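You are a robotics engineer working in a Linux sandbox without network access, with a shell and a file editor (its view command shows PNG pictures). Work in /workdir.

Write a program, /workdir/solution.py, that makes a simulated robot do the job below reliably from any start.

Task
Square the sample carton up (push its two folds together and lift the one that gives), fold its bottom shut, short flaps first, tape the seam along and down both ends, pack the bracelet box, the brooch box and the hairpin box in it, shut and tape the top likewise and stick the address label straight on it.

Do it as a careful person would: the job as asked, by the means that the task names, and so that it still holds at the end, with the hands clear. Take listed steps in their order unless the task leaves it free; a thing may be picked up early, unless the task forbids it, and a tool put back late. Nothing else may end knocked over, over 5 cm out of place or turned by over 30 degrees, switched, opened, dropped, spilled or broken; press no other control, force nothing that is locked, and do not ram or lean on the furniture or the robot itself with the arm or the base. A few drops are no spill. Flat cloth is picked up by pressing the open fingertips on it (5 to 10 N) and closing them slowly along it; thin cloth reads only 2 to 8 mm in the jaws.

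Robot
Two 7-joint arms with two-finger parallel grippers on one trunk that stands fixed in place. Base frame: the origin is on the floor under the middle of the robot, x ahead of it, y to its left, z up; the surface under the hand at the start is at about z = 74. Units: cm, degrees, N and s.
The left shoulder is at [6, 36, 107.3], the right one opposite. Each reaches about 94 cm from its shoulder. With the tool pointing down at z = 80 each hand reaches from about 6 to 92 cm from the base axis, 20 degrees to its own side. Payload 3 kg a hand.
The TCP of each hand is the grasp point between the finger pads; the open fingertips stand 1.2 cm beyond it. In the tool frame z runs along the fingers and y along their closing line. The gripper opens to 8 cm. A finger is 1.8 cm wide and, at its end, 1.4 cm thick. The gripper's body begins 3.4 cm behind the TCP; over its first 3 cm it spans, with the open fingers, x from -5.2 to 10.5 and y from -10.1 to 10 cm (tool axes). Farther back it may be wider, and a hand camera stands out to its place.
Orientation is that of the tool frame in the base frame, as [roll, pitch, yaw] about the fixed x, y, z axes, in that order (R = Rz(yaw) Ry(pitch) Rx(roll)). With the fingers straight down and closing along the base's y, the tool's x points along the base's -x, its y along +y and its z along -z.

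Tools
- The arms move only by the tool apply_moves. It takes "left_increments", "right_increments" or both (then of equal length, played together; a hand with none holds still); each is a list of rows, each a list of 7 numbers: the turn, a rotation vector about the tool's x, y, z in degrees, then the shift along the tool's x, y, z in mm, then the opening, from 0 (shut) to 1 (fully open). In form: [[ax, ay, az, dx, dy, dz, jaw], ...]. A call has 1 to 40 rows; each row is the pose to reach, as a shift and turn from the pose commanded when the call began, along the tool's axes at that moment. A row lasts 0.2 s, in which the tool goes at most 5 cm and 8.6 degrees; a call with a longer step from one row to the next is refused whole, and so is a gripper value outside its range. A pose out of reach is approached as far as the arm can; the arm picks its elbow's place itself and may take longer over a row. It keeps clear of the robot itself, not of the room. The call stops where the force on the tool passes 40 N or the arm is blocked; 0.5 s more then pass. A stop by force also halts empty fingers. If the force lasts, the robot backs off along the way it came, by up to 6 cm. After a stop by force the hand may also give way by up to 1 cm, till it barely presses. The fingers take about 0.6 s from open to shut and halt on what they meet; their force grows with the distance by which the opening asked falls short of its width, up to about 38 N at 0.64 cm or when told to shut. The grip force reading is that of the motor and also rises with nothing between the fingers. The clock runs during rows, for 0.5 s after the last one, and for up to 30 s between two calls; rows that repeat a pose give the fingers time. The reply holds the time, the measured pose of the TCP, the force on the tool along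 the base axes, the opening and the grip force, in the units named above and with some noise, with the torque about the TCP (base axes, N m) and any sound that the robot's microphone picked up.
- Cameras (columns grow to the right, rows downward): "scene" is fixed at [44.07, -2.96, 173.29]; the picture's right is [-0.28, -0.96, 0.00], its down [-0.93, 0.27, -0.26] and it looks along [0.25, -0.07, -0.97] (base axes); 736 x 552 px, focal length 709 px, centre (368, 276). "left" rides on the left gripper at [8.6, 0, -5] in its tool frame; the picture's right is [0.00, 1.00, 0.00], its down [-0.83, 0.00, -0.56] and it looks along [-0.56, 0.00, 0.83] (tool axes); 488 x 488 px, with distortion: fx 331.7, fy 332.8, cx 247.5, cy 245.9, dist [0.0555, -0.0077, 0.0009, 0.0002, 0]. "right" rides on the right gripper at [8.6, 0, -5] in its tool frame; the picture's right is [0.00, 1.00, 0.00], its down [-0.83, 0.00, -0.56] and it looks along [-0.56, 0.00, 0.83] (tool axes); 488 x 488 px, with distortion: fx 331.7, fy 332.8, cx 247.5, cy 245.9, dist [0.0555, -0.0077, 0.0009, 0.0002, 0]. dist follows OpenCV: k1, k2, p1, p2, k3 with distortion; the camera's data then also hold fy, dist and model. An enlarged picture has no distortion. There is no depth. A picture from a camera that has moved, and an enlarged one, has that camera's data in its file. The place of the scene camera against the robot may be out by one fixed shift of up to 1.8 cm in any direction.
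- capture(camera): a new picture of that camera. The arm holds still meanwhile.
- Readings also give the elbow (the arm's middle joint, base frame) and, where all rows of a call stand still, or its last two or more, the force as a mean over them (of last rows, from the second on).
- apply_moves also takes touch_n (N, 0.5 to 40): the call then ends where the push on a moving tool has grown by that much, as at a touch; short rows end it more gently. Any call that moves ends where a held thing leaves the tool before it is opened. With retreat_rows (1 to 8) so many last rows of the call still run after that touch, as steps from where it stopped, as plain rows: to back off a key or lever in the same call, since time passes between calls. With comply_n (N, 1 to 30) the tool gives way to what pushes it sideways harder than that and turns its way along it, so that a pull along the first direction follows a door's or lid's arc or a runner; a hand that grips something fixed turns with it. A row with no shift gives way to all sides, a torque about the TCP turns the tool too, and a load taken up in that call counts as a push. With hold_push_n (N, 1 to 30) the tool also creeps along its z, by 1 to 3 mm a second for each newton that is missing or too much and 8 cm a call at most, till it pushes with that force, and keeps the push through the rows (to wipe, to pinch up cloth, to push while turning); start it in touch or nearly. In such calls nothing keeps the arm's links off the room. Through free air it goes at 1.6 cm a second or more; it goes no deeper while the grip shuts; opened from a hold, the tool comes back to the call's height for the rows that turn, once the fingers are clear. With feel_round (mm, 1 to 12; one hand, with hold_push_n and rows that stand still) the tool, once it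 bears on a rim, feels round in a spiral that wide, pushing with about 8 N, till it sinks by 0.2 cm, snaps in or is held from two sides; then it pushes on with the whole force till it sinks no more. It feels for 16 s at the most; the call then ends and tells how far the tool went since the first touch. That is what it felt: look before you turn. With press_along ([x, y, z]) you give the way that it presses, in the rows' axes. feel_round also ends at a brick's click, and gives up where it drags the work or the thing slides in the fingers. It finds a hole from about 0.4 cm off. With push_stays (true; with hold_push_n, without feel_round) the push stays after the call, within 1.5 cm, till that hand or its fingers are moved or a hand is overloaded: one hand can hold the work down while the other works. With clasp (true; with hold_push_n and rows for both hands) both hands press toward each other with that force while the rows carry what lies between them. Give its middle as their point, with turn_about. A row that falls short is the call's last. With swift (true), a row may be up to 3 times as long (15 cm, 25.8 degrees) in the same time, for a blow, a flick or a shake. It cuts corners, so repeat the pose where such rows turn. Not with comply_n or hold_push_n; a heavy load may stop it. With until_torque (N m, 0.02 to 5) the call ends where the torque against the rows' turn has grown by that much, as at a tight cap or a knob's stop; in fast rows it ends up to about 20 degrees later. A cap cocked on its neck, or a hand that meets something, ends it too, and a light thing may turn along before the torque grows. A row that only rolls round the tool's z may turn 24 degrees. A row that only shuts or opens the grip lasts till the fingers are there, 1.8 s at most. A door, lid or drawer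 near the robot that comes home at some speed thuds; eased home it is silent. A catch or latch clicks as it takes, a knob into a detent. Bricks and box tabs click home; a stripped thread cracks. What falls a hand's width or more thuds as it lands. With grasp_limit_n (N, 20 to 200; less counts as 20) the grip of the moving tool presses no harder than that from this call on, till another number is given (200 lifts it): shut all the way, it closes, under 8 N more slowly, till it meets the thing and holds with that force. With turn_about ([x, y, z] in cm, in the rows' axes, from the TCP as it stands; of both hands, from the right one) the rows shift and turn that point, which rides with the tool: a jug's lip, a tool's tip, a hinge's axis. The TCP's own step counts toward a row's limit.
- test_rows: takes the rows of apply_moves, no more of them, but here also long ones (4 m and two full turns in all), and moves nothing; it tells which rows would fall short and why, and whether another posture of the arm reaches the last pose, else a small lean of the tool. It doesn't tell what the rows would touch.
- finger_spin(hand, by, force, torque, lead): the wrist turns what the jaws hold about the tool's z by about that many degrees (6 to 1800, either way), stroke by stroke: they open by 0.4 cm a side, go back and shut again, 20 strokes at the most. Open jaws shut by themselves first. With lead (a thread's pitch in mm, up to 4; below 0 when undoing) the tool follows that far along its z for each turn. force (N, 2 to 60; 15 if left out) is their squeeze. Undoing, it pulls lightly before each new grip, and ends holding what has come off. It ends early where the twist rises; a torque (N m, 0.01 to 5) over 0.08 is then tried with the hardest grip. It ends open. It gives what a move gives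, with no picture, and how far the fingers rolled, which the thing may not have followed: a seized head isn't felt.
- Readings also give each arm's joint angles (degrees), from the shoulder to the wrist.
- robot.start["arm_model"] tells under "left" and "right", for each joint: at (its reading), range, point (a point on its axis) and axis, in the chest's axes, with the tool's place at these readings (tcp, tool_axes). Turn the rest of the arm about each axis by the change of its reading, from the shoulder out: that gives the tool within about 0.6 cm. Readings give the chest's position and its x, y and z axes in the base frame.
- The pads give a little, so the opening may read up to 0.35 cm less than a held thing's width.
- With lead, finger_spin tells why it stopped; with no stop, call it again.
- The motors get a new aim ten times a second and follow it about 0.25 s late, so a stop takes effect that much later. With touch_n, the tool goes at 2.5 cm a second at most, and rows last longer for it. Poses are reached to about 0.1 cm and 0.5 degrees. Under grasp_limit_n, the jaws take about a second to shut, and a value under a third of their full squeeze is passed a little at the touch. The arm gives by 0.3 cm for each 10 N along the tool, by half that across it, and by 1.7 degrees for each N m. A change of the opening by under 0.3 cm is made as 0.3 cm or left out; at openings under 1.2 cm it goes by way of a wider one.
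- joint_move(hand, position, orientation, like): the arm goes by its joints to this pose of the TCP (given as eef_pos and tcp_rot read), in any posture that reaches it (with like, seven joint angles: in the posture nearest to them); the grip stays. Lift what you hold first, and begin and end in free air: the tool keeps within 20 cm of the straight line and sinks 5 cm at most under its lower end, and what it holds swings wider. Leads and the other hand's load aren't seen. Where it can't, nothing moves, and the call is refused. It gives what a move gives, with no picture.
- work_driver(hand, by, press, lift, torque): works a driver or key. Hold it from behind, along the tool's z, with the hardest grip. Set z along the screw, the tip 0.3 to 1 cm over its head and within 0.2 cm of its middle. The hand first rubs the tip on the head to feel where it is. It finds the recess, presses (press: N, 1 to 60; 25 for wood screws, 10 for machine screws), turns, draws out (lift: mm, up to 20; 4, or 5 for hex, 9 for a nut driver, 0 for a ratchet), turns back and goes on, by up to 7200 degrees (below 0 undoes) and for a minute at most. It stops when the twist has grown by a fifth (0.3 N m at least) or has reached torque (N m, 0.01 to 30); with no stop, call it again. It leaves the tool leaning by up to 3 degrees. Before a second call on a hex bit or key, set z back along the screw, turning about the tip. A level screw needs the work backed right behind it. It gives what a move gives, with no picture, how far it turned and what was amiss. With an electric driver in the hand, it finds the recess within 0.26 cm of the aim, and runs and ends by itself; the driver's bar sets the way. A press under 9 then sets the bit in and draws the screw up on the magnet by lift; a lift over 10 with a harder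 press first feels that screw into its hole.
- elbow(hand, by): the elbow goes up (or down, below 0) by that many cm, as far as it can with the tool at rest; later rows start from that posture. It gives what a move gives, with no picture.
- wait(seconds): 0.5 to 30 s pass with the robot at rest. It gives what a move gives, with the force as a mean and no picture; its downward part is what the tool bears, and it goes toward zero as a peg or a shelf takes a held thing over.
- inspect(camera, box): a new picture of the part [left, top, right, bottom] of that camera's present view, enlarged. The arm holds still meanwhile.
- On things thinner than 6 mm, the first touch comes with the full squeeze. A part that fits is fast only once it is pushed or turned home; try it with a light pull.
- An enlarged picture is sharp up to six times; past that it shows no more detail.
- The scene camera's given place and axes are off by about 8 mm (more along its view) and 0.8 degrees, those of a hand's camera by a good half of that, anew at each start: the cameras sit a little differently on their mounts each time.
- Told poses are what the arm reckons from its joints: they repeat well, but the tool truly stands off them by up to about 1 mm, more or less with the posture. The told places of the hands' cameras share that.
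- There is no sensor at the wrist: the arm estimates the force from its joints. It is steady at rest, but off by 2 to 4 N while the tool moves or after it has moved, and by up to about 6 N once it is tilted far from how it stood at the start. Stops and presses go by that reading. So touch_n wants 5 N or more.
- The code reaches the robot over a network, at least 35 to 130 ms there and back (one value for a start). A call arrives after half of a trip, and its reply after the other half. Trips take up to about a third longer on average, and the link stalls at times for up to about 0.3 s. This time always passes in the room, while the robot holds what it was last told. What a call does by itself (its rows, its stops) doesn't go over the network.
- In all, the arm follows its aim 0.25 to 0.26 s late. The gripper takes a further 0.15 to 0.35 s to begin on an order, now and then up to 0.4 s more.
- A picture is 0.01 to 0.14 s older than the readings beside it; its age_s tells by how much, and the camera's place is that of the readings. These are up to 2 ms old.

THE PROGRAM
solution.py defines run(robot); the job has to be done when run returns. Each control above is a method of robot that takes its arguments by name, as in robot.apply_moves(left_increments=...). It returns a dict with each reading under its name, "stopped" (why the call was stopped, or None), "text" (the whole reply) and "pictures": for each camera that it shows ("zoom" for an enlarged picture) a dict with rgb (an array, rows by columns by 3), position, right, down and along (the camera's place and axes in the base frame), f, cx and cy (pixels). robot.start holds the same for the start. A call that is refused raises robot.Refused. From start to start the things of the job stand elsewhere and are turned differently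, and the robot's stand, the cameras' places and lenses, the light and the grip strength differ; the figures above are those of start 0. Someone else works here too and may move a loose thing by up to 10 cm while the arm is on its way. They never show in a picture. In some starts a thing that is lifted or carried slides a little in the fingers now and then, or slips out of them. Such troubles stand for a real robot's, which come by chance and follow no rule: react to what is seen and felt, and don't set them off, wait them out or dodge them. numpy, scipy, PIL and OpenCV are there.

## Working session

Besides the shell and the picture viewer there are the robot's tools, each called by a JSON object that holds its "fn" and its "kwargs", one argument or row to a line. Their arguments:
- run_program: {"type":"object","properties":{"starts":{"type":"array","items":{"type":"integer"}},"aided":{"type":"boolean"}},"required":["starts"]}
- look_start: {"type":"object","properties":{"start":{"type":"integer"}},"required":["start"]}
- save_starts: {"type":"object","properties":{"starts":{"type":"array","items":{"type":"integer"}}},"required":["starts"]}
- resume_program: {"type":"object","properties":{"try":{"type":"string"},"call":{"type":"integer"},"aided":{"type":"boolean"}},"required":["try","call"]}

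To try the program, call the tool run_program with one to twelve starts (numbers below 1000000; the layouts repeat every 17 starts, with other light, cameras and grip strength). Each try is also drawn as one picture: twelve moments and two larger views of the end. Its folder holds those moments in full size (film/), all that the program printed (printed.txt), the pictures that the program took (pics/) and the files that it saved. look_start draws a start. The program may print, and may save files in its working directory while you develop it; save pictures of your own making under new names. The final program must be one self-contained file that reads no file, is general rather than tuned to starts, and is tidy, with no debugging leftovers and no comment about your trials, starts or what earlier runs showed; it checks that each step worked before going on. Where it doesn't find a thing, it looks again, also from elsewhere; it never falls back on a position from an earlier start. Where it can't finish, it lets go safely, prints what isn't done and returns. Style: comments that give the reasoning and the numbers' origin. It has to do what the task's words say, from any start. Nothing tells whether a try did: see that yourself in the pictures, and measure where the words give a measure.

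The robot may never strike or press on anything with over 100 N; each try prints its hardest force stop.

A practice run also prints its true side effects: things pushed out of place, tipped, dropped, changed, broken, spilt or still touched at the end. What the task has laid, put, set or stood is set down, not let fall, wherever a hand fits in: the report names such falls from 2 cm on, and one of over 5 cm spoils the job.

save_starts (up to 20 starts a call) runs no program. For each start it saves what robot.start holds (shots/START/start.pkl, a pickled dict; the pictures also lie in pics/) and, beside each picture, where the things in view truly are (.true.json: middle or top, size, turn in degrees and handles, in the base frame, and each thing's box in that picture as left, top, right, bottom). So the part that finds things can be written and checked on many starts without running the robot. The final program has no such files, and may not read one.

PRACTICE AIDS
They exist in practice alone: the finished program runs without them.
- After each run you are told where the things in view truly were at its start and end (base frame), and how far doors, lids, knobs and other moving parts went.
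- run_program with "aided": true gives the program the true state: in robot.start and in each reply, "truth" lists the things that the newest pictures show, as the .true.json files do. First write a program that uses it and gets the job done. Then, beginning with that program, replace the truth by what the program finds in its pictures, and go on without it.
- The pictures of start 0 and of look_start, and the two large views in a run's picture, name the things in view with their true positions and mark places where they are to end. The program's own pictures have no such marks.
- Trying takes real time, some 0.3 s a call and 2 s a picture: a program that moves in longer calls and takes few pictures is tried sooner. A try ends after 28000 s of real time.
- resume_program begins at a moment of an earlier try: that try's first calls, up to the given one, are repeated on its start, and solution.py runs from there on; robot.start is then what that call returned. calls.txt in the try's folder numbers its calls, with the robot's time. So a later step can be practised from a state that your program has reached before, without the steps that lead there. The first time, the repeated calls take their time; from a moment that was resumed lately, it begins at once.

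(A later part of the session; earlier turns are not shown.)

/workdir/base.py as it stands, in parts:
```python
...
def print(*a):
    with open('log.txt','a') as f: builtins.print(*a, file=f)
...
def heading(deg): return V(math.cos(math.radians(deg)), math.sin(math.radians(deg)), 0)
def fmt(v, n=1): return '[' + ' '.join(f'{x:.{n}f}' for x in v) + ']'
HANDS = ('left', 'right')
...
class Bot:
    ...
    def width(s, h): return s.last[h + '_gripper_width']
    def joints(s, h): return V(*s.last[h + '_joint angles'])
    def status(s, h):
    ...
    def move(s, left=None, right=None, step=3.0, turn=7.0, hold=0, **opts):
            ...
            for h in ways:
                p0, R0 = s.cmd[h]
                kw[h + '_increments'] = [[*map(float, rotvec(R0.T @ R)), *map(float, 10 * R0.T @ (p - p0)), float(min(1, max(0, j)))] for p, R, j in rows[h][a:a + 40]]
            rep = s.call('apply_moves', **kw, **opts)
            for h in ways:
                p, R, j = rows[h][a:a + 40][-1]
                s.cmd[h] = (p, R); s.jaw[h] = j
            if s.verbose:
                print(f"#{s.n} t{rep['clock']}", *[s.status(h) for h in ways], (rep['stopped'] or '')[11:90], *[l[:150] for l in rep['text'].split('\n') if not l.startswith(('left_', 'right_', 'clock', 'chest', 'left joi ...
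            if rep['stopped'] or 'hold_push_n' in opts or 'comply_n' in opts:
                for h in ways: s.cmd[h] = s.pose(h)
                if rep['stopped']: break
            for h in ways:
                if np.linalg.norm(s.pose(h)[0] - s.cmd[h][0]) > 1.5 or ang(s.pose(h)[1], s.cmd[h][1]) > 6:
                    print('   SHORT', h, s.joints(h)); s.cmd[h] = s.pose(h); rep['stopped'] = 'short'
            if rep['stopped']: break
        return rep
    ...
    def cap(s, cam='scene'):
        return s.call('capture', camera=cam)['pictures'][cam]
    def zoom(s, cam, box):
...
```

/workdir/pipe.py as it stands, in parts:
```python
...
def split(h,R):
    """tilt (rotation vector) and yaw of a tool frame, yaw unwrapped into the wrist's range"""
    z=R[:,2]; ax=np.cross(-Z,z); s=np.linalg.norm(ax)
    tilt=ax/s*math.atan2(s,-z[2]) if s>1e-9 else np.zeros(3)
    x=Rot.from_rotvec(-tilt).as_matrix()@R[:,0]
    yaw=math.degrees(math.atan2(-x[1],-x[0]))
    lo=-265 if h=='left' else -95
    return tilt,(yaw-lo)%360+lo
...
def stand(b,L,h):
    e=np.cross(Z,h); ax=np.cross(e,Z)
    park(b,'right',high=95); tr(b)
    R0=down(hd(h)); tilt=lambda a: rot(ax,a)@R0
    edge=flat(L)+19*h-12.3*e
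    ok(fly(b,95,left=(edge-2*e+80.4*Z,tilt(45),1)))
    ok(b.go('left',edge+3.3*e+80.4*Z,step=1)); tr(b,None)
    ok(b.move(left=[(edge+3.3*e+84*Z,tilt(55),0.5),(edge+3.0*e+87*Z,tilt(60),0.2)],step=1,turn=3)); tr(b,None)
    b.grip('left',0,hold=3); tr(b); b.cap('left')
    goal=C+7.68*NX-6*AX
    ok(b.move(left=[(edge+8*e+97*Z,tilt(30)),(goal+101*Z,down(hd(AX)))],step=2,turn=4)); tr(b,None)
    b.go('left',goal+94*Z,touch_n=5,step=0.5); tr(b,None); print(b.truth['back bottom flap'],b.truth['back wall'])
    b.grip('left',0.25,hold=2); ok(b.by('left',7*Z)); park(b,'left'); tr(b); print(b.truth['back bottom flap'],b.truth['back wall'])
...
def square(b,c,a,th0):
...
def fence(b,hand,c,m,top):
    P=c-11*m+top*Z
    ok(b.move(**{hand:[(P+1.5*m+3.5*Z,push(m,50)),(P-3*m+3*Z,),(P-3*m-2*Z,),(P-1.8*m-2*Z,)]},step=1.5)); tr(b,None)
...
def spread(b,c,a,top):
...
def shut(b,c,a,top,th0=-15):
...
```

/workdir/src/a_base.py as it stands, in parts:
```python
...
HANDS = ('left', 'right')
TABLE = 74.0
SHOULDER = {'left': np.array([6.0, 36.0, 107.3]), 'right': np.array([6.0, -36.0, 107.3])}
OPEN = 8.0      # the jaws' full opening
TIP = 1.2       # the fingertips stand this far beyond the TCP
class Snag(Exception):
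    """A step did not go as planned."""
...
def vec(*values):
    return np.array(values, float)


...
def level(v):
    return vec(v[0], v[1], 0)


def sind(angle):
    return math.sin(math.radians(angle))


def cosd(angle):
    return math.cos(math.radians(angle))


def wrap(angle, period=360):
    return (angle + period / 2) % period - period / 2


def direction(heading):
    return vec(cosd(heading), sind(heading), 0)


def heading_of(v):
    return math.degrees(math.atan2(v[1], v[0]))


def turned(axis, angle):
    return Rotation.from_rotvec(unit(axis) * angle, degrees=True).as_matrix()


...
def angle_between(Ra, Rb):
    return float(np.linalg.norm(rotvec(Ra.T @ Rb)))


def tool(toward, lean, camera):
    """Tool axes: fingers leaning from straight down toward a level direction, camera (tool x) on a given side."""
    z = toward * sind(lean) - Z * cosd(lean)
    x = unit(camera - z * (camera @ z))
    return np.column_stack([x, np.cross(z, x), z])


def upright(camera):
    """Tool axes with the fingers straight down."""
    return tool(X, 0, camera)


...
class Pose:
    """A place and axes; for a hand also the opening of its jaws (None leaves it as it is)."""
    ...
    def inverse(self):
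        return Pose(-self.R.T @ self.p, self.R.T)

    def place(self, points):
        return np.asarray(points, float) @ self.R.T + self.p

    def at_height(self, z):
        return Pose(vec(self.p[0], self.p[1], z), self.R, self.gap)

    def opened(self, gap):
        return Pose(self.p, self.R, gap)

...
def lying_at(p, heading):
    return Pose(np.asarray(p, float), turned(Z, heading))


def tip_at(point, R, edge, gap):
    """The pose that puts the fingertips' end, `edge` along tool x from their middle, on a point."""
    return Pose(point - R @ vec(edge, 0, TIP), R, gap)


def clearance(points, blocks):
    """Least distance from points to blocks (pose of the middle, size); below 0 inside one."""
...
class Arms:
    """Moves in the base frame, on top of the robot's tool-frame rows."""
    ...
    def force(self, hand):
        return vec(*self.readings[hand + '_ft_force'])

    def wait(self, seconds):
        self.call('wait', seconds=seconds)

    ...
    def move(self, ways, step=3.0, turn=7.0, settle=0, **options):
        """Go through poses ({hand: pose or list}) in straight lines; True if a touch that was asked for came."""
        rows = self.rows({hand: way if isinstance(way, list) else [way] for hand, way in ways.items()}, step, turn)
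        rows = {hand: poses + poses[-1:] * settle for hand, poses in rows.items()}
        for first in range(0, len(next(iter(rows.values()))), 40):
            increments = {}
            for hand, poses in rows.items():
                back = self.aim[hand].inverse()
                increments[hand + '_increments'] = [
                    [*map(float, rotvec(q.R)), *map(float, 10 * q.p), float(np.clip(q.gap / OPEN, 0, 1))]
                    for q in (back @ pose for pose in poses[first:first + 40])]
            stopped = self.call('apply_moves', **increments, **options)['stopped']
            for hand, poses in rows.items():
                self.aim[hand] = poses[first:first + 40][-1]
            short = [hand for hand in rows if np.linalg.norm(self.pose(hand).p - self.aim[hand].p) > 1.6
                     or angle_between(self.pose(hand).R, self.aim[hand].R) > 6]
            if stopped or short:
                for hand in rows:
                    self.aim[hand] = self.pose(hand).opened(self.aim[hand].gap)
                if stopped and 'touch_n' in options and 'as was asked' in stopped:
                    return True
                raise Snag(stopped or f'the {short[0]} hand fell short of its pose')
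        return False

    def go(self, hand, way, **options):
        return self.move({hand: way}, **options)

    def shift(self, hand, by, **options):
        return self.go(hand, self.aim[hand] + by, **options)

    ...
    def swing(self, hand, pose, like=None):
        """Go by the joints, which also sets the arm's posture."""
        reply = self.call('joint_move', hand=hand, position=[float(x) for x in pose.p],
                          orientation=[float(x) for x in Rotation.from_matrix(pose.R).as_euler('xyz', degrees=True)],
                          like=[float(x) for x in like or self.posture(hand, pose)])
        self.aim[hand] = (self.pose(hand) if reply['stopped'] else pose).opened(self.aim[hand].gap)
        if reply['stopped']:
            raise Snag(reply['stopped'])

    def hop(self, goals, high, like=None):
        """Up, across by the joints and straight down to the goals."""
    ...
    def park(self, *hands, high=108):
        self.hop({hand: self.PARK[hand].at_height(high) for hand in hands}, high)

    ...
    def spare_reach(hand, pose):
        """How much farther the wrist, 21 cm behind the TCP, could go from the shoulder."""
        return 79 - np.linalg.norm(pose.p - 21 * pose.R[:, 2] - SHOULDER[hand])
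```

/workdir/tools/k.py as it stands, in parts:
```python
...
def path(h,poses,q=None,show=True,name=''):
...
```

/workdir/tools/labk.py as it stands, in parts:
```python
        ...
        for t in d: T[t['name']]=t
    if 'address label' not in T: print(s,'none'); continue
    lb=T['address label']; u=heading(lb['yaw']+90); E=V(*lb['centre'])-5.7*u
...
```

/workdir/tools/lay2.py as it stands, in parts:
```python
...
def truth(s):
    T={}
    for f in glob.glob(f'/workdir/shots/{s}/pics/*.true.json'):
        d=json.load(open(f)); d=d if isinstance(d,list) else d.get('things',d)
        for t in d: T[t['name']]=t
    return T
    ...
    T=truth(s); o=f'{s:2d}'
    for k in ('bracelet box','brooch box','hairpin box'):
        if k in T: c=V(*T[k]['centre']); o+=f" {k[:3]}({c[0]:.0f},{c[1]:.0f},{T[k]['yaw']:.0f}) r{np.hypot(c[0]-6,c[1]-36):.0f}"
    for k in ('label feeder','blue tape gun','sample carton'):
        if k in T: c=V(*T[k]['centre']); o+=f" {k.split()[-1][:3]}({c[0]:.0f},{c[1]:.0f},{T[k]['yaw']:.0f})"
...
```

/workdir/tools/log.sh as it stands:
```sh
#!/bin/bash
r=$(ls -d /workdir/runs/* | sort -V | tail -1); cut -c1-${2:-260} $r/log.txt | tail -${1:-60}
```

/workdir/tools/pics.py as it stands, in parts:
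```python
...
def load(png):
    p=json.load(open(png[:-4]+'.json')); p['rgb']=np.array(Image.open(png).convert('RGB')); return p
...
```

```bash
cd /workdir && sed -i 's/return 79 - np/return 78.5 - np/' src/a_base.py && cat > src/b_things.py <<'EOF'


# ---------------------------------------------------------------- the things' shapes

# The carton, measured between the middles of its card: hinge to hinge, wall height, flap length, thickness.
LONG, WIDE, WALL, FLAP, CARD = 22.36, 15.36, 9.6, 7.5, 0.36
SHORT_FLAPS, LONG_FLAPS = ('left', 'right'), ('near', 'far')

# Gift boxes: length, width, height. A box's axes run along these three from its middle.
BOXES = {'bracelet': vec(10.5, 5.0, 3.2), 'brooch': vec(7.5, 5.2, 3.6), 'hairpin': vec(9.5, 4.4, 3.0)}

# The tape gun lies on its side. Its axes: from the handle's middle toward the roller, to the left, up.
GUN_MIDDLE = 2.6                    # the handle's height over the table
ROLL, ROLL_RADIUS = vec(12.4, 2.65, 0), 5.3
ROLLER = vec(23.2, -3.2, 0)         # radius 1.2

# The label lies on its feeder and overhangs it. Its axes: from its middle away from the overhang, to the left, up.
LABEL, FEEDER = vec(11.4, 7.6), vec(11.8, 12.0, 7.5)


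@dataclass
class Carton:
    """Where the carton is and how it is folded.

    It lies (on a long wall), stands bottom up (on its open top flaps) or stands upright (on its shut bottom).
    a runs along the seam from the left end to the right one, n across it to the far side.
    skew is the angle from a to the end walls. flaps are the upper four: 0 stands open, 90 is shut.
    """
    c: np.ndarray
    heading: float
    stage: str = 'lying'
    skew: float = 2.0
    flaps: dict = field(default_factory=lambda: dict.fromkeys(SHORT_FLAPS + LONG_FLAPS, 0.0))

    @property
    def a(self):
        return direction(self.heading)

    @property
    def n(self):
        return direction(self.heading + 90)

    @property
    def rim(self):
        """Height of the long flaps' hinges; the short flaps hinge one thickness lower."""
        return TABLE + WALL + (FLAP + 0.1 if self.stage == 'bottom up' else CARD / 2)

    @property
    def height(self):
        if self.stage == 'lying':
            return TABLE + CARD + WIDE * sind(self.skew)
        return self.rim + FLAP * max(0, *(cosd(angle) for angle in self.flaps.values()))

    def inward(self, side):
        return {'left': self.a, 'right': -self.a, 'near': self.n, 'far': -self.n}[side]

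    def folded(self, **flaps):
        return replace(self, flaps={**self.flaps, **flaps})

    def on_flap(self, side, angle, out, face):
        """A point on a long flap at this angle, `out` from its hinge, on its inner (1) or outer (-1) face."""
        m = self.inward(side)
        along, normal = m * sind(angle) + Z * cosd(angle), m * cosd(angle) - Z * sind(angle)
        return self.c - WIDE / 2 * m + self.rim * Z + out * along + face * CARD / 2 * normal
EOF
cat > src/d_job.py <<'EOF'


# ---------------------------------------------------------------- the job

class Job:
    """The steps. Each looks before it touches and checks what it has done."""

    # With the seam at this heading the right hand can draw the gun along it while the left holds the flaps.
    SEAM = -60

    def __init__(self, robot):
        self.arms = Arms(robot)
        self.eyes = Eyes(self.arms)
        self.boxes = {}             # those on the table
        self.carton = self.gun = self.label = self.table = None
        self.flat_place = self.work_place = None

    # ------------------------------------------------------------ looking round

    def survey(self):
        """Calibrate the hand cameras on three views each and find all the things in those views."""
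        arms = self.arms
        arms.move({hand: arms.aim[hand].at_height(112).opened(OPEN) for hand in HANDS})
        pictures = []
        for x, y, z, yaw in ((48, 34, 114, 0), (60, 42, 110, 90), (68, 26, 108, 180)):
            # Mirrored about y = -15, the middle of the things' usual spread.
            arms.hop({'right': Pose(vec(x, -15 - y, z), upright(-direction(yaw))),
                      'left': Pose(vec(x, -15 + y, z), upright(-direction(-yaw)))}, z)
            pictures += self.eyes.look(*HANDS)
        self.eyes.calibrate(pictures)
        self.table = self.eyes.table(pictures)
        self.carton = self.eyes.flat_carton(pictures)
        self.gun = self.eyes.gun(pictures)
        self.label = self.eyes.label(pictures)
        self.boxes = {name: self.eyes.box(name, pictures) for name in BOXES}
        # The flat carton and the right hand beside it need 25.5 cm from the gun; farther right than
        # y = -26 the left hand would not reach. The standing carton keeps 8 cm to the left of that.
        gun_edge = self.gun.place([ROLL, ROLLER, -6.3 * X])[:, 1] + (ROLL_RADIUS, 1.2, 1.1)
        y = max(gun_edge.max() + 25.5, -26)
        self.flat_place, self.work_place = vec(57, y, 0), vec(55, np.clip(y + 8, -15, -10), 0)

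    def view_carton(self, *loose, hands=HANDS, apart=13):
        """Look at the carton from beyond its ends and measure its place and the angles named as loose."""
        k = self.carton
        z = max(104, k.height + 16)
        goals = {'right': Pose(k.c + apart * k.a + z * Z, upright(k.a), OPEN),
                 'left': Pose(k.c - apart * k.a + z * Z, upright(-k.a), OPEN)}
        self.arms.hop({hand: goal for hand, goal in goals.items() if hand in hands}, z)
        self.carton = self.eyes.carton(self.eyes.look(*hands), k, loose)
        return self.carton

    # ------------------------------------------------------------ gift boxes

    def feeder_block(self):
        """The feeder with the label's overhang."""
        return (self.label @ Pose(vec(1.3, 0, -FEEDER[2] / 2), np.eye(3)), FEEDER + 2.6 * X)

    def open_carton_block(self, c, heading):
        """The upright carton with its long flaps spread."""
        return (lying_at(c + (TABLE + 8.7) * Z, heading), vec(LONG + 1, WIDE + 2 * FLAP + 1, 17.4))

    def work_blocks(self):
        """The room near the table that the carton, the hands and the gun will sweep."""
        def patch(c, heading, length, width):
            return lying_at(c + TABLE * Z, heading), vec(length, width, 20)
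        k = self.carton
        turn = wrap(-90 - k.heading)
        blocks = [patch(k.c + t * (self.flat_place - k.c), k.heading + t * turn, 37, 24.6) for t in (0, 0.33, 0.66, 1)]
        blocks += [patch(self.flat_place, -90, 48, 24.6), patch(self.flat_place, -90, 61, 4)]    # hands, camera
        blocks += [patch(self.work_place, self.SEAM, 24, 32), patch(self.work_place, self.SEAM, 50, 8)]
        return blocks

    @staticmethod
    def box_outline(name, box):
        steps = np.linspace(-0.5, 0.5, 5)
        return box.place([BOXES[name] * (x, y, 0) for x in steps for y in steps])

    def obstacles(self, name):
        """What stands in the way of a hand that takes this box."""
        blocks = [self.feeder_block()] + [(box, BOXES[other]) for other, box in self.boxes.items() if other != name]
        if self.carton.stage == 'upright':
            blocks.append(self.open_carton_block(self.carton.c, self.carton.heading))
        return blocks

    @staticmethod
    def box_grip(name, end, inset, lean, depth):
        """A hand's pose in the box's axes: `inset` from one end, leaning toward the other, tips `depth` below the lid."""
        length, width, height = BOXES[name]
        return Pose(vec(end * (inset - length / 2), 0, height / 2 + TIP - depth), tool(end * X, lean, end * X),
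                    min(OPEN, width + 2.4))

    def room_for(self, hand, pose, blocks):
        return min(clearance(self.arms.outline(hand, pose), blocks), self.arms.spare_reach(hand, pose))

    def packing_grips(self, name):
        """The hand's body is wider than the carton, so the TCP stays 6 cm over its floor.

        The two boxes that go on the floor are held by one end and hang aslant, so that their other end
        reaches down to it. The bracelet box goes on top of them and is held level.
        """
        inset, lean, depth = (4.0, 0, 1.9) if name == 'bracelet' else (1.3, 20, 1.2)
        return [self.box_grip(name, end, inset, lean, depth) for end in (1, -1)]

    def parking_grips(self, name):
        return [self.box_grip(name, end, BOXES[name][0] / 2 + off, lean, 1.9)
                for lean, off in ((0, 0), (15, 0), (0, -2), (0, 2), (25, 0)) for end in (1, -1)]

    def spot_quality(self, name, box, work):
        """Room left, in cm, for a box that waits here until it is packed."""
        outline = self.box_outline(name, box)
        others = self.obstacles(name)
        room = min(clearance(outline, work), self.table.margin(outline) - 1, clearance(outline, others) - 2)
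        if room > -3:
            others.append(self.open_carton_block(self.work_place, self.SEAM))
            room = min(room, max(self.room_for('left', box @ grip, others) for grip in self.packing_grips(name)))
        return room

    def clear_workplace(self):
        """Move the gift boxes out of the room that the work on the carton needs."""
        work = self.work_blocks()
        for name in sorted(BOXES, key=lambda name: -self.boxes[name].p[1]):
            if self.spot_quality(name, self.boxes[name], work) > 1:
                continue
            z = TABLE + BOXES[name][2] / 2
            spots = [lying_at((x, y, z), heading) for x in range(40, 82, 2) for y in range(0, 44, 2)
                     for heading in (90, 45, 0, -45)]
            # Up to 2 cm of room count; beyond that, spots far out on the left leave most for the next box.
            spot = max(spots, key=lambda s: min(self.spot_quality(name, s, work), 2) + 0.02 * s.p[1])
            self.carry_box(name, spot)

    def take_box(self, name, choose):
        """Look at a box from above, grasp it as `choose` says (a hand and a grip) and lift it a little."""
        arms = self.arms
        for attempt in range(4):
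            hand, grip = choose(self.boxes[name])
            pose = self.boxes[name] @ grip
            high = max(102, self.carton.height + 14)
            if np.linalg.norm(level(arms.aim[hand].p - pose.p)) > 12 or angle_between(arms.aim[hand].R, pose.R) > 30:
                arms.hop({hand: pose.at_height(high)}, high)
            arms.go(hand, pose + 11 * Z, settle=2)
            was, self.boxes[name] = self.boxes[name], self.eyes.box(name, self.eyes.look(hand), self.boxes[name])
            if np.linalg.norm(self.boxes[name].p - was.p) > 1.5:
                continue
            pose = self.boxes[name] @ grip
            arms.go(hand, [pose + 4 * Z, pose], step=1.5)
            arms.grip(hand, 0, grasp_limit_n=20)
            if abs(arms.width(hand) - BOXES[name][1]) < 0.6:
                arms.shift(hand, 5 * Z, step=1)
                return hand, grip
            arms.grip(hand, grip.gap)
            arms.shift(hand, 11 * Z)
        raise Snag(f'could not grasp the {name} box')

    def carry_box(self, name, spot):
        arms = self.arms
        blocks = self.obstacles(name)
        spots = [spot, spot @ lying_at((0, 0, 0), 180)]

        def room_at(hand, grip, box):
            return self.room_for(hand, box @ grip, blocks)

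        def choose(box):
            return max(itertools.product(HANDS, self.parking_grips(name)), key=lambda option: min(
                room_at(*option, box), max(room_at(*option, s) for s in spots), 1.5))
        hand, grip = self.take_box(name, choose)
        spot = max(spots, key=lambda s: min(room_at(hand, grip, s), 1.5) - 1e-3 * angle_between(s.R, self.boxes[name].R))
        pose = spot @ grip.opened(0)
        arms.hop({hand: pose + 3 * Z}, 97)
        arms.go(hand, pose + (-0.1 * Z), step=0.6)
        arms.grip(hand, grip.gap)
        arms.shift(hand, 11 * Z)
        self.boxes[name] = self.eyes.box(name, self.eyes.look(hand), spot)
        arms.park(hand)

    def pack(self):
        """Brooch and hairpin box go side by side on the floor, the bracelet box across them.

        So all stay about 1 cm clear of the short flaps, which swing down past level when they are creased.
        """
        arms = self.arms
        # The TCP's place along a and n, its height, and the camera's heading from a.
        places = {'brooch': (1.9, -2.0, 80.8, 194), 'hairpin': (-2.9, 2.4, 80.8, 10), 'bracelet': (0, 1.25, 81.0, -90)}
        for name, (along, across, z, turn) in places.items():
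            self.view_carton(hands=['right'], apart=24)

            def choose(box):
                return 'left', max(self.packing_grips(name),
                                   key=lambda grip: self.room_for('left', box @ grip, self.obstacles(name)))
            self.take_box(name, choose)
            del self.boxes[name]

            def goal():
                k = self.carton
                return Pose(k.c + along * k.a + across * k.n + z * Z, upright(direction(k.heading + turn)))
            arms.hop({'left': goal().at_height(101)}, 104)
            pictures = self.eyes.look(*HANDS)
            self.carton = self.eyes.carton(pictures, self.carton)
            self.eyes.held_box(name, pictures[0], arms.pose('left'))
            arms.go('left', [goal().at_height(101), goal() + 2 * Z], step=2)
            arms.go('left', goal(), step=0.5, settle=2)
            arms.grip('left', BOXES[name][1] + 0.5)
            arms.go('left', goal().at_height(100))
            self.eyes.packed_box(name, self.eyes.look(*HANDS), self.carton)
        arms.grip('left', OPEN, grasp_limit_n=200)

    # ------------------------------------------------------------ setting the carton up

    def drag_flat(self):
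        """Slide the flat carton, under two fingertips, to where both hands reach its folds."""
        arms = self.arms
        for attempt in range(6):
            k = self.carton
            arms.hop({'right': Pose(k.c - 6 * X + 104 * Z, upright(-X), OPEN)}, 104)
            k = self.carton = self.eyes.carton(self.eyes.look('right'), k)
            turn = wrap(-90 - k.heading)
            if np.linalg.norm(k.c - self.flat_place) < 1.5 and abs(turn) < 4:
                return
            turn = float(np.clip(turn, -50, 50))
            start = Pose(k.c + 3 * k.a + 78 * Z, upright(-direction(np.clip(k.heading + 90, -50, 50))))
            arms.go('right', [start + 8 * Z, start])
            arms.shift('right', -3 * Z, step=0.5, touch_n=6)
            arms.shift('right', -0.25 * Z)      # 8 N, at the arm's 0.3 cm per 10 N
            k = self.carton = replace(k, c=self.flat_place, heading=k.heading + turn)
            arms.go('right', Pose(k.c + 3 * k.a + arms.aim['right'].p[2] * Z, turned(Z, turn) @ start.R), step=1, turn=2)
        raise Snag('the flat carton does not follow the fingers')

    def open_tube(self):
        """Push the two folds together and lift the right one, which gives, until the creases have taken a set."""
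        arms = self.arms
        k = self.view_carton()
        h, R = k.a, upright(-k.a)
        # The left fingertips reach down to the table; the right ones meet only the upper layer's edge.
        def beside(distance, up=0):
            return {'right': Pose(k.c + distance * h + (76 + up) * Z, R, 4.8),
                    'left': Pose(k.c - distance * h + (75.25 + up) * Z, R, 4.8)}
        arms.hop(beside(21.3, 4), 100)
        arms.move(beside(21.3), step=1)
        if not arms.move(beside(18), step=0.3, touch_n=8):
            raise Snag('the folds are not between the hands')
        fold = level(arms.pose('left').p + arms.pose('right').p) / 2 - 18.5 * h + TABLE * Z

        # A TCP is 0.8 cm from the fold that it touches; 0.8 cm further in, the hands push with 20 N.
        def right(angle, squeeze, up):
            corner = fold + 22 * h + CARD * Z + 15 * (cosd(angle) * h + sind(angle) * Z)
            return Pose(corner + (0.8 - squeeze + CARD * sind(angle)) * h + up * Z, R)

        def left(angle, squeeze, lean):
            back = CARD * sind(angle) + 0.8 * cosd(lean) + 0.9 * sind(lean) - squeeze
            return Pose(fold - back * h + (0.05 + TIP * cosd(lean) + 0.6 * sind(lean)) * Z, tool(h, lean, -h))
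        # The wall's angle, the squeeze, the left hand's lean away from the rising wall, the right TCP over its fold.
        arc = ((2, .8, 0, 1.12), (6, .8, 0, 1.12), (14, .8, 0, 1.1), (22, .4, 0, 1.0), (35, .25, 5, .7),
               (45, .25, 12, .5), (55, .25, 20, .3), (68, .25, 21, .3))
        for part, step in ((arc[:1], 0.3), (arc[1:], 0.6)):
            arms.move({'right': [right(angle, squeeze, up) for angle, squeeze, _, up in part],
                       'left': [left(angle, squeeze, lean) for angle, squeeze, lean, _ in part]},
                      step=step, turn=2, settle=2)
        arms.go('right', [right(angle, -0.3, 1) for angle in (55, 45, 35, 25)] + [right(20, -2, 1)], step=0.7)
        arms.move({'left': arms.aim['left'] + (10 * Z - 2 * h), 'right': arms.aim['right'] + 10 * Z})
        self.carton = replace(k, c=level(fold) + 18 * h, skew=20)
        if self.view_carton('skew').skew < 10:
            raise Snag('the carton has not opened')

    def stand_tube(self):
        """Take the upper bottom flap by its edge; the tube then hangs bottom up and is stood on its top flaps."""
        arms, k = self.arms, self.carton
        e = k.n
        # 1 cm right of the tube's middle, so that it hangs level.
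        edge = k.c + 1 * k.a - (WALL / 2 + FLAP) * e + (k.height + 0.8) * Z

        def at(inward, z, lean, gap):
            return Pose(level(edge) + inward * e + z * Z, tool(e, lean, -k.a), gap)
        arms.park('right', high=104)
        arms.hop({'left': at(-2, edge[2], 45, OPEN)}, 100)
        arms.go('left', at(3.3, edge[2], 45, OPEN), step=1)
        arms.go('left', [at(3.3, 84, 55, 4), at(3.0, 87, 60, 1.6)], step=1, turn=3)
        arms.grip('left', 0)
        if not 0.05 < arms.width('left') < 0.8:
            raise Snag('the flap is not between the fingers')
        a, n = direction(self.SEAM), direction(self.SEAM + 90)
        goal = Pose(self.work_place + WIDE / 2 * n - 6 * a, upright(-a))
        arms.go('left', [at(8, 97, 30, None), goal.at_height(101)], step=2, turn=4)
        arms.go('left', goal.at_height(94), step=0.5, touch_n=5)
        arms.grip('left', 2)
        arms.shift('left', 7 * Z)
        skew = 28
        self.carton = Carton(self.work_place + WIDE / 2 * (n - direction(self.SEAM + skew)), self.SEAM, 'bottom up', skew)
        self.view_carton('skew')

    def push_short_flap(self, hand, k, aside):
        """Fold a bottom short flap in with open jaws, then stay behind its wall as a fence."""
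        m = k.inward(hand)
        hinge = k.c - 11 * m + k.rim * Z

        def at(inward, up, lean):
            return Pose(hinge + aside * k.n + inward * m + up * Z, tool(m, lean, -Z), OPEN)
        self.arms.go(hand, [at(-1.8, -0.5, 62), at(-1.8, 4, 65), at(0.8, 3.6, 65), at(2, 2, 65), at(2, 0.6, 55),
                            at(2, 0.2, 52), at(1.8, -0.3, 48)], step=0.7, turn=3)
        self.arms.wait(4)
        self.arms.go(hand, [at(1.5, 3.5, 50), at(-3, 3, 50), at(-3, -2, 50), at(-1.8, -2, 50)], step=1.5)

    def square_up(self):
        """The right hand holds the far wall by its flap, the left swings the end wall square and a little past.

        The tube would spring back; the first short flap, once it is in, keeps it square.
        """
        arms, was = self.arms, self.carton
        a, n = was.a, was.n
        k = replace(was, c=was.c + WIDE / 2 * (direction(was.heading + was.skew) - n), skew=90)
        pinch = Pose(k.c + WIDE / 2 * n + 2 * a + (k.height - 1.7) * Z, tool(-a, 25, Z), 2.4)

        def wall(angle, off=0):
            along, normal = -direction(k.heading + angle), direction(k.heading + angle - 90)
            corner = k.c + 7.5 * n - 11 * a
            return Pose(corner + 7.2 * along - (1.8 + off) * normal + (k.rim - 2.2) * Z, tool(normal, 60, -Z), OPEN)
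        arms.hop({'left': wall(was.skew, 3.5).at_height(110), 'right': pinch + (5 * Z + 2 * a)}, 112)
        arms.go('right', pinch, step=1)
        arms.grip('right', 0)
        if not 0.05 < arms.width('right') < 0.8:
            raise Snag('the far flap is not between the fingers')
        arms.go('left', wall(was.skew, 3.5))
        arms.go('left', [wall(angle) for angle in np.linspace(was.skew, 108, 9)], step=1, turn=3)
        arms.wait(6)
        arms.go('left', [wall(100), wall(90)], step=1, turn=3)
        self.push_short_flap('left', k, 0.4)
        arms.grip('right', 2.4)
        arms.hop({'right': Pose(k.c + 14.5 * a + k.rim * Z, tool(-a, 62, -Z), OPEN)}, 110)
        self.push_short_flap('right', k, 0)
        arms.move({hand: arms.aim[hand] + (-3 * k.inward(hand)) for hand in HANDS})
        self.carton = replace(k, skew=87.4).folded(left=65, right=65)
        self.view_carton('left', 'right')

    # ------------------------------------------------------------ flaps

    def crease_short_flaps(self, closest):
        """Fold both short flaps so far past level that they rest there.

        A crease keeps about two thirds of the angle that it is held at for some seconds. Each hand
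        straddles an end wall and closes its inner finger to `closest` from it, with the flap in between.
        """
        arms, k = self.arms, self.carton

        def both(inner, up, gap=OPEN):
            poses = {}
            for hand in ('right', 'left'):
                m = k.inward(hand)
                # The cameras are on the near side, turned outward a little to clear each other.
                camera = -k.n * cosd(12) - m * sind(12)
                poses[hand] = Pose(k.c + (inner - gap / 2 - 11) * m + (k.rim + up) * Z, tool(m, 8, camera), gap)
            return poses

        def follow(*points, **options):
            poses = [both(*point) for point in points]
            arms.move({hand: [pose[hand] for pose in poses] for hand in HANDS}, **options)
        if min(k.flaps[side] for side in SHORT_FLAPS) < 40:
            arms.hop(both(-2.8, 4.2), k.rim + 20)
            follow((-0.5, 4.0), (1.4, 3.4), (2.4, 2.0), step=0.8)
        else:
            arms.hop(both(2.4, 6), k.rim + 20)
        follow((2.4, -2.2), step=0.8, settle=2)
        follow((1.3, -2.2, 3.2), (closest, -2.2, 2 * closest + 0.6), step=0.8, settle=6)
        arms.wait(8)
        follow((2.3, -2.2), step=1, settle=5)
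        follow((2.3, 6), step=1, settle=3)
        self.carton = k.folded(left=92, right=92)
        self.view_carton(*SHORT_FLAPS)

    def spread_long_flaps(self):
        """Bend the long flaps outward, far past where they should rest, to make room for a hand."""
        arms = self.arms
        k = self.carton

        def both(angle, lean, inward=0, up=0):
            poses = {}
            for hand, side in (('right', 'near'), ('left', 'far')):
                m = k.inward(side)
                poses[hand] = tip_at(k.on_flap(side, angle, 5.5, 1) + (inward + 0.18) * m + up * Z, tool(m, lean, -m), 0.9, OPEN)
            return poses
        arms.hop(both(0, 25, 2, 4), 107)
        way = [both(0, 25, 2)] + [both(*step) for step in (
            (0, 25), (-20, 25), (-40, 25), (-60, 15), (-80, 8), (-100, 0), (-115, 0), (-130, 0))]
        arms.move({hand: [poses[hand] for poses in way] for hand in HANDS}, step=0.8, settle=2)
        arms.move(both(-60, 0, 0, 4))
        self.carton = k.folded(near=-75, far=-75)
        self.view_carton(*LONG_FLAPS)

    @staticmethod
    def behind_flap(k, side, angle, along, out=4.8):
        """Open jaws on the outside of a long flap. They grip too well to slide, so they follow its arc."""
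        m = k.inward(side)
        lean = float(np.interp(angle, (-30, 0, 90), (20, 25, 38)))
        R = tool(m, lean, -Z)
        if angle < -lean:       # the flap's edge lies on the fingers' sides
            point = k.on_flap(side, angle, FLAP, -1) + (FLAP - out) * R[:, 2]
        else:
            point = k.on_flap(side, angle, out, -1)
        return tip_at(point + along * k.a, R, float(np.interp(angle + lean, (70, 110), (-0.9, 0.9))), 6.4)

    def shut_long_flaps(self):
        """Shut both long flaps, one under each hand, then hold both down with the left hand alone."""
        arms, k = self.arms, self.carton
        sides = {'right': 'near', 'left': 'far'}

        def both(angle):
            return {hand: self.behind_flap(k, side, angle, 5.5) for hand, side in sides.items()}
        first = min(k.flaps[side] for side in LONG_FLAPS) - 5
        outside = {hand: pose + (-2.5 * k.inward(sides[hand])) for hand, pose in both(first).items()}
        arms.hop(outside, k.rim + 22)
        way = [both(angle) for angle in np.linspace(first, 90, math.ceil((90 - first) / 15) + 1)]
        arms.move({hand: [poses[hand] for poses in way] for hand in HANDS}, step=0.8, settle=2)
        arms.move({hand: pose + (-0.45 * Z) for hand, pose in both(90).items()}, step=0.3)
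        arms.wait(8)

        # The left hand lets its flap rise and comes back from the left end, a finger on either side of the seam.
        def straddle(angle):
            return tip_at(k.on_flap('far', angle, 6, -1) - 8 * k.a - 1.7 * k.n, tool(k.a, 20, -k.a), 0.9, 3.4)
        back = [both(angle)['left'] for angle in (75, 60, 45, 30, 15)]
        arms.go('left', back + [back[-1] + (6 * Z + k.n)], step=1.5)
        arms.hop({'left': straddle(10) + 3 * Z}, k.rim + 18)
        arms.go('left', [straddle(angle) for angle in (10, 25, 40, 55, 70, 80, 90)], step=0.8)
        arms.shift('left', -0.6 * Z, step=0.3, settle=2)
        arms.go('right', [arms.aim['right'] + 1.5 * Z, arms.aim['right'] + (8 * Z - 5 * k.n)])
        self.carton = k.folded(near=90, far=90)
        self.view_carton(hands=['right'], apart=18)

    # ------------------------------------------------------------ taping

    def gun_posture(self, pose):
        """Elbow out and wrist turned over: the usual posture cannot lean the hand forward so near the base."""
        bearing = heading_of(pose.p - SHOULDER['right'])
        return [bearing - 50, 45, 38, 120, -90, 10, -120 + bearing - self.gun.heading]

    def take_gun(self):
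        """Grasp the handle next to the roll, leaning so that its tail bears on the hand: the gun is nose-heavy."""
        arms = self.arms
        grip = Pose(vec(3.5, 0, 0.45), tool(X, 29, X), 4.8)
        pose = self.gun @ grip
        arms.hop({'right': pose + 18 * Z}, 104, {'right': self.gun_posture(pose)})
        for attempt in range(3):
            was, self.gun = self.gun, self.eyes.gun(self.eyes.look('right'), self.gun)
            pose = self.gun @ grip
            if attempt and np.linalg.norm(self.gun.p - was.p) < 1.5:
                break
            arms.go('right', pose + 11 * Z, settle=2)
        arms.go('right', [pose + 5 * Z, pose + 1 * Z])
        arms.go('right', pose + (-1 * Z), step=0.5, touch_n=6)
        arms.shift('right', 0.15 * Z)
        arms.grip('right', 0, grasp_limit_n=200)
        if abs(arms.width('right') - 2.2) > 0.5:
            raise Snag("the gun's handle is not between the fingers")
        arms.shift('right', 12 * Z, step=1.5)
        arms.shift('right', 20 * Z)

    def held_gun(self):
        """The hand's pose in the gun's axes."""
        return self.eyes.held_gun(self.eyes.look('right')[0], self.arms.pose('right'))

    def return_gun(self):
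        arms = self.arms
        pose = self.gun @ self.held_gun()
        arms.swing('right', pose + 24 * Z, self.gun_posture(pose))
        pose = self.gun @ self.held_gun()
        arms.go('right', pose + 2 * Z)
        arms.go('right', pose + (-1 * Z), step=0.4, touch_n=5)
        arms.grip('right', 4.8)
        arms.shift('right', 18 * Z)
        self.gun = self.eyes.gun(self.eyes.look('right'), self.gun)

    def tape_seam(self):
        """Roll the tape up the right end wall, along the seam and down the left end wall, and cut it there."""
        arms, k = self.arms, self.carton
        top = k.rim + 0.2
        self.take_gun()
        grip = self.held_gun()

        def roller(s, up, lean=0):
            """The roller's axle s along the way from the middle and `up` over the top; the gun leans forward."""
            R = turned(-k.n, lean) @ np.column_stack([-Z, k.a, -k.n])
            return Pose(k.c - s * k.a + (top + up) * Z - R @ ROLLER, R) @ grip
        arms.swing('right', roller(-20, 96 - top if top < 90 else 8), [-80, 80, 85, 125, -115, 16, 33])
        arms.go('right', [roller(-17, 1), roller(-15, -5)])
        grip = self.held_gun()
        # The axle is 12.55 from the middle when the roller touches an end wall; the rest is pressure.
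        arms.go('right', [roller(-13.2, -5), roller(-12, -5)], step=0.4, settle=2)
        arms.go('right', roller(-12, -0.5), step=0.5)
        arms.go('right', [roller(-12, 0.4), roller(-11.6, 1.0), roller(-11, 1.25), roller(-10, 1.1)], step=0.4)
        arms.go('right', roller(-2, 1.1), step=0.7)

        # The tape now holds the flaps. The left hand clears the way and steadies the carton from the far side.
        hold = Pose(k.c - 2 * k.a + 6.3 * k.n + (top + 1.5) * Z, tool(-k.n, 35, -Z), 4.8)
        arms.go('left', [arms.aim['left'] + 6 * Z, replace(arms.aim['left'], p=k.c - 16 * k.a + 14 * k.n + (top + 12) * Z)])
        arms.swing('left', hold + (6 * Z + 3 * k.n), [-20, 60, 50, 80, 20, 90, -110])
        arms.go('left', hold + 1 * Z)
        arms.go('left', hold + (-1 * Z), step=0.4, settle=2)
        # The blade trails the roller: the gun leans forward to keep it off the wall, and back again to cut.
        arms.go('right', [roller(3, 1, 20), roller(9, 1, 50)], step=1, turn=3)
        arms.go('right', [roller(11.5, 1, 55), roller(12.3, 0.6, 62), roller(12.3, -0.2, 66), roller(11.6, -0.9, 66),
                          roller(11.2, -2, 66), roller(11, -5, 66)], step=0.4, turn=2, settle=2)
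        arms.go('right', [roller(11.4, -5, 54), roller(11.5, -5, 46), roller(11.7, -5, 38)], step=0.5, turn=2, settle=2)
        arms.go('right', roller(15, -5, 35), step=0.5)
        arms.go('right', roller(18, 3, 30), step=1)
        arms.shift('left', 8 * Z + 3 * k.n)
        arms.go('right', roller(0, 12))
        arms.shift('left', 10 * Z + 12 * k.n - 12 * k.a)
        self.return_gun()
        self.view_carton()

    def turn_over(self):
        """Clamp the end walls between the open hands and roll the carton over about its seam."""
        arms, k = self.arms, self.carton
        held = 84.5         # a little below the weight's middle, clear of the walls' lower edge
        stood = TABLE + k.rim + CARD - held

        def both(c, z, roll, pitch, off=0):
            poses = {}
            for hand in ('right', 'left'):
                m, edge = k.inward(hand), 0.9 * np.sign(pitch)
                R = tool(m, 90 - pitch, Z)
                # 0.35 cm inside the wall's face gives the clamping force.
                p = (0.35 - 11.36 - off) * m + edge * Z - R @ vec(edge, 0, TIP)
                poses[hand] = Pose(c + z * Z, turned(k.a, roll)) @ Pose(p, R, OPEN)
            return poses
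        arms.hop(both(k.c, held, 0, 26, 5), 106, {'right': [9, 46, -8, 94, 56, 88, 32], 'left': [16, 24, 16, 136, 144, 41, 8]})
        arms.move(both(k.c, held, 0, 26), step=0.5, settle=2)
        to = self.work_place
        way = [both(k.c, held + 4, 0, 20)] + [both(to, 94, roll, 0) for roll in (0, 60, 120, 180)] + [both(to, stood + 3, 180, -40)]
        arms.move({hand: [poses[hand] for poses in way] for hand in HANDS}, step=2, turn=6)
        arms.move(both(to, stood - 0.1, 180, -40), step=0.7, settle=2)
        arms.move(both(to, stood - 0.1, 180, -40, 3), step=0.7)
        self.carton = Carton(to, k.heading, 'upright', 180 - k.skew)
        self.view_carton()

    # ------------------------------------------------------------ label

    def stick_label(self):
        """Peel the label off by its overhang and lay it, far end first, along the top's far flap."""
        arms = self.arms
        arms.park('right')
        # Any flatter than 50 degrees from the vertical, the hand's body would meet the table.
        R = tool(X, 50, Y)
        grip = Pose(vec(1.6 - LABEL[0] / 2, 0, 0.3) - TIP * R[:, 2], R, 3.6)
        for attempt in range(3):
            over = Pose(self.label.p - 3 * self.label.R[:, 0] + 20 * Z, tool(self.label.R[:, 0], 10, -self.label.R[:, 0]), OPEN)
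            arms.hop({'left': over}, 104)
            was, self.label = self.label, self.eyes.label(self.eyes.look('left'), self.label)
            if np.linalg.norm(self.label.p - was.p) < 2:
                break
        pose, u = self.label @ grip, self.label.R[:, 0]
        bearing = heading_of(pose.p - SHOULDER['left'])
        arms.hop({'left': pose + (1 * Z - 4 * u)}, 102, {'left': [-bearing - 40, 58, 48, 95, -125, 35, 12]})
        self.eyes.look('left')
        arms.go('left', pose, step=1)
        arms.grip('left', 0)
        arms.go('left', [pose.opened(0) + rise for rise in (2 * Z, 5 * Z + u, 9 * Z + 2 * u, 15 * Z + 2 * u)], step=1)
        k = self.view_carton(hands=['right'], apart=22)
        top = k.rim + CARD / 2

        def lay(along, up, gap=0):
            return Pose(k.c + WIDE / 4 * k.n + along * k.a + (top + up) * Z, tool(k.a, 50, k.n), gap)

        def dab(along, up, lean):
            return tip_at(k.c + WIDE / 4 * k.n + along * k.a + (top + up) * Z, tool(-k.a, lean, k.a), 0.9 * (lean > 0), 3.2)
        # Its free end hangs 7.2 cm ahead of the TCP and 8.6 cm below it.
        arms.go('left', lay(-1.7, 13))
        self.eyes.look(*HANDS)
        arms.go('left', [lay(-1.7, 8.8), lay(-2, 8.2), lay(-3.2, 6), lay(-4.4, 4), lay(-5, 2.6)], step=0.7)
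        # The glue holds the lower finger too: the right hand pins the label while the left one pulls away.
        arms.go('right', [dab(8, 8, 20), dab(4, 1, 20)])
        arms.go('right', dab(4, -0.4, 20), step=0.4, settle=2)
        arms.grip('left', 1)
        arms.go('left', [lay(-6.5, 2.8, 1), lay(-8.5, 3.5, 1), lay(-12, 8, 1), lay(-14, 14, 1)], step=0.5)
        arms.park('left')
        for along in (4.6, 2.3, 0, -2.3, -4.6):
            arms.go('right', [arms.aim['right'] + 2 * Z, dab(along, 1.5, 0)])
            arms.go('right', dab(along, -0.3, 0), step=0.5, settle=3)
        self.view_carton()
        self.eyes.stuck_label(self.eyes.look(*HANDS), self.carton)

    # ------------------------------------------------------------ all of it

    def steps(self):
        return [('find the things', self.survey),
                ('clear the workplace', self.clear_workplace),
                ('bring the flat carton within reach', self.drag_flat),
                ('open the carton', self.open_tube),
                ('stand it bottom up', self.stand_tube),
                ('square it up', self.square_up),
                ('fold the short bottom flaps', lambda: self.crease_short_flaps(1.3)),
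                ('fold the long bottom flaps', self.shut_long_flaps),
                ('tape the bottom', self.tape_seam),
                ('turn it over', self.turn_over),
                ('spread its top', self.spread_long_flaps),
                ('pack the boxes', self.pack),
                ('fold the short top flaps', lambda: self.crease_short_flaps(1.0)),
                ('fold the long top flaps', self.shut_long_flaps),
                ('tape the top', self.tape_seam),
                ('stick the label on', self.stick_label),
                ('clear the hands', lambda: self.arms.park(*HANDS))]
EOF
cat > src/c_eyes.py <<'EOF'


class Eyes:
    def __init__(self, arms):
        self.arms = arms

    def look(self, *hands):
        return [self.arms.call('capture', camera=hand)['pictures'][hand] for hand in hands]
EOF
cat > dev.py <<'EOF'
"""dev driver: logging, truth stand-ins, dumps, resume"""
import sys, pickle, os, traceback, time, importlib, builtins
sys.path.insert(0,'/workdir')
src=''.join(open(f'/workdir/src/{f}').read() for f in sorted(os.listdir('/workdir/src')) if f.endswith('.py'))
open('/workdir/prog.py','w').write(src)
import prog as P
from prog import *
np.set_printoptions(precision=2, suppress=True, linewidth=150)
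def log(*a):
    with open('log.txt','a') as f: builtins.print(*a, file=f)
def fmt(v,n=1): return '['+' '.join(f'{x:.{n}f}' for x in v)+']'
class D: pass
def setup(robot,first_call=0):
    D.n=first_call; D.truth={}; D.seen={}; D.step=''; D.looks=[]; D.robot=robot
    note(robot.start)
def note(rep):
    for t in rep.get('truth') or []:
        k=t['name'].replace('sample carton ',''); D.truth[k]=t; D.seen[k]=D.n
_call=P.Arms.call
def call(self,control,**kw):
    D.n+=1
    try: rep=_call(self,control,**kw)
    except self.robot.Refused as e: log(f'#{D.n} REFUSED {control}',e); D.n-=D.refused_free; raise
    note(rep)
    if control in ('apply_moves','joint_move','wait'):
        hs=[h for h in HANDS if h+'_increments' in kw or kw.get('hand')==h] or HANDS
        o=''
        for h in hs:
            o+=f" {h[0].upper()}{fmt(self.pose(h).p)} F{fmt(self.force(h),0)} w{self.width(h):.1f}"
            q=np.array(rep[h+'_joint angles']); lo=np.array([-164,-99,-164,6,-164,-33,-209]); hi=np.array([164,99,164,174,164,179,119])
            if control=='joint_move' or np.minimum(q-lo,hi-q).min()<8: o+=' q'+fmt(q,0)
        extra=[l[:170] for l in rep['text'].split('\n') if not l.startswith(('left_','right_','clock','chest','left joints','right joints','stop','truth'))]
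        log(f"#{D.n} {control[0]}{o}",(rep['stopped'] or '')[8:110],*extra)
    return rep
D.refused_free=0
P.Arms.call=call
def fresh(k): return D.seen.get(k,-9)>=D.n-3
def tpose(t,off=0): return lying_at(t['centre'],t['yaw']+off)
def true_box(name,guess=None):
    p=tpose(D.truth[name+' box'],90)
    if guess is not None and p.R[:,0]@guess.R[:,0]<0: p=p@lying_at((0,0,0),180)
    return p
def true_gun():
    p=tpose(D.truth['blue tape gun'])@lying_at((-9.3,-1.7,0),0); p.p[2]=TABLE+GUN_MIDDLE; return p
def true_label(): return tpose(D.truth['address label'],90)
def true_carton(g):
    t=D.truth['sample carton']; a=direction(t['yaw']); n=np.cross(Z,a)
    sk=[(D.seen[k],v(D.truth[k]['now'])) for k,v in (('left wall',lambda x:x),('right wall',lambda x:x),('back wall',lambda x:180-x)) if k in D.truth]
    sk=max(sk)[1] if sk else 2
    c=level(t['centre'])
    if g.stage=='lying': return replace(g,c=c+7.5*cosd(sk)*a,heading=t['yaw'],skew=sk)
    w='bottom' if g.stage=='bottom up' else 'top'
    names=dict(left='left',right='right',near='front',far='back') if w=='bottom' else dict(left='left',right='right',near='back',far='front')
    fl={s:(D.truth[f'{k} {w} flap']['now'] if fresh(f'{k} {w} flap') else g.flaps[s]) for s,k in names.items()}
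    if w=='bottom': c=c+7.5*direction(t['yaw']+sk)+0.18*n
    else: sk=180-sk; c=c-7.5*direction(t['yaw']+sk)-0.18*n
    return replace(g,c=c,heading=t['yaw'],skew=sk,flaps=fl)
def show(k): return f"{k.stage} c{fmt(k.c[:2])} h{k.heading:.1f} sk{k.skew:.0f} "+' '.join(f'{s[0]}{v:.0f}' for s,v in k.flaps.items())
def dump(kind,pictures,**kw):
    ps=[]
    for p in pictures:
        d=dict(p if isinstance(p,dict) else p.data); d['png']=cv2.imencode('.png',d.pop('rgb'))[1]; d.pop('truth',None); ps.append(d)
    os.makedirs('looks',exist_ok=True)
    pickle.dump(dict(kind=kind,step=D.step,pictures=ps,truth={k:v for k,v in D.truth.items() if fresh(k)},**kw),open(f'looks/{D.n:04d}_{kind}.pkl','wb'))
class TrueTable:
    def __init__(s,y): s.y=y
    def margin(s,pts): return min(s.y-pts[:,1].max(),pts[:,0].min()-39)
class TrueEyes(P.Eyes):
    def look(self,*hands):
        out=[]
        for h in hands:
            p=self.arms.call('capture',camera=h)['pictures'][h]; p['hand']=h; q=self.arms.pose(h); p['tool']=(q.p,q.R,q.gap); out.append(p)
        return out
    def calibrate(self,pics): dump('survey',pics); D.survey=dict(D.truth); pickle.dump(D.truth,open('looks/survey_truth.pk','wb'))
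    def table(self,pics): return TrueTable(D.truth['label feeder']['centre'][1]+22)
    def flat_carton(self,pics): return true_carton(Carton(0*X,0))
    def gun(self,pics,guess=None):
        if guess: dump('gun',pics,guess=guess,true=true_gun())
        log('   gun',fmt(true_gun().p),true_gun().heading); return true_gun()
    def label(self,pics,guess=None):
        if guess: dump('label',pics,guess=guess,true=true_label())
        return true_label()
    def box(self,name,pics,guess=None):
        t=true_box(name,guess)
        if guess: dump('box',pics,guess=guess,true=t,name=name); log('   box',name,fmt(t.p),round(t.heading),'off',fmt(t.p-guess.p),'tilt',D.truth[name+' box']['tilt'],'' if fresh(name+' box') else 'STALE')
        return t
    def carton(self,pics,guess,loose=()):
        if not fresh('sample carton'): self.arms.call('capture',camera='scene')
        t=true_carton(guess); dump('carton',pics,guess=guess,true=t,loose=loose)
        log('   carton',show(t),'off',fmt((t.c-guess.c)[:2]),round(t.heading-guess.heading,1),'z',D.truth['sample carton']['centre'][2],'tilt',D.truth['sample carton']['tilt'],'' if fresh('sample carton') else 'STALE')
        return t
    def held_box(self,name,pic,tool): dump('heldbox',[pic],name=name); log('   held',{k:v for k,v in D.truth[name+' box'].items() if k in('centre','yaw','tilt')})
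    def packed_box(self,name,pics,k):
        dump('packed',pics,name=name,carton=k); t=D.truth[name+' box']; d=vec(*t['centre'])-k.c
        log('   packed',name,round(d@k.a,1),round(d@k.n,1),t['centre'][2],round(wrap(t['yaw']+90-k.heading,180)),t['tilt'])
    def held_gun(self,pic,tool):
        dump('heldgun',[pic]); t=D.truth['blue tape gun']; g=Pose(vec(3.3,0,0),P.tool(X,23.4,X))
        log('   heldgun centre off',fmt((tool@g.inverse()).inverse().place(t['centre'])-vec(9.3,1.7,0.3))); return g
    def stuck_label(self,pics,k):
        dump('stuck',pics,carton=k); t=D.truth['address label']; d=vec(*t['centre'])-k.c
        log('   stuck',round(d@k.a,1),round(d@k.n,1),t['foot_top_z'],round(wrap(t['yaw']+90-k.heading,180)),t['tilt'])
def drive(robot,first=0,last=99,state=None,eyes=TrueEyes,patch=None):
    job=P.Job(robot); job.eyes=eyes(job.arms); n0=0
    if state:
        s=pickle.load(open(f'/workdir/runs/{state}/state{first}.pk','rb')); n0=s['n']
        job.__dict__.update(s['job']); job.eyes.__dict__.update(s['eyes']); job.arms.aim=s['aim']
    setup(robot,n0)
    if state: D.truth={**s['truth'],**D.truth}; D.seen={**s['seen'],**D.seen}
    if patch: patch(job)
    for i,(name,step) in enumerate(job.steps()):
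        if i<first: continue
        pickle.dump(dict(n=D.n,truth=D.truth,seen=D.seen,aim=job.arms.aim,job={k:v for k,v in job.__dict__.items() if k not in('arms','eyes')},eyes={k:v for k,v in job.eyes.__dict__.items() if k!='arms'}),open(f'state{i}.pk','wb'))
        if i>last: break
        D.step=name; log(f'STEP {i} {name} call {D.n}')
        try: step()
        except Exception as e:
            log('FAIL',i,name,repr(e)[:200]); log(''.join(traceback.format_tb(e.__traceback__)[-3:]) if not isinstance(e,Snag) else '')
            job.arms.call('capture',camera='scene'); break
    else: log('DONE')
EOF
cat > solution.py <<'EOF'
import sys; sys.path.insert(0,'/workdir')
import dev
def run(robot): dev.drive(robot)
EOF
python -c "import dev"; cat tools/log.sh
```

```text
#!/bin/bash
r=$(ls -d /workdir/runs/* | sort -V | tail -1); cut -c1-${2:-260} $r/log.txt | tail -${1:-60}
```

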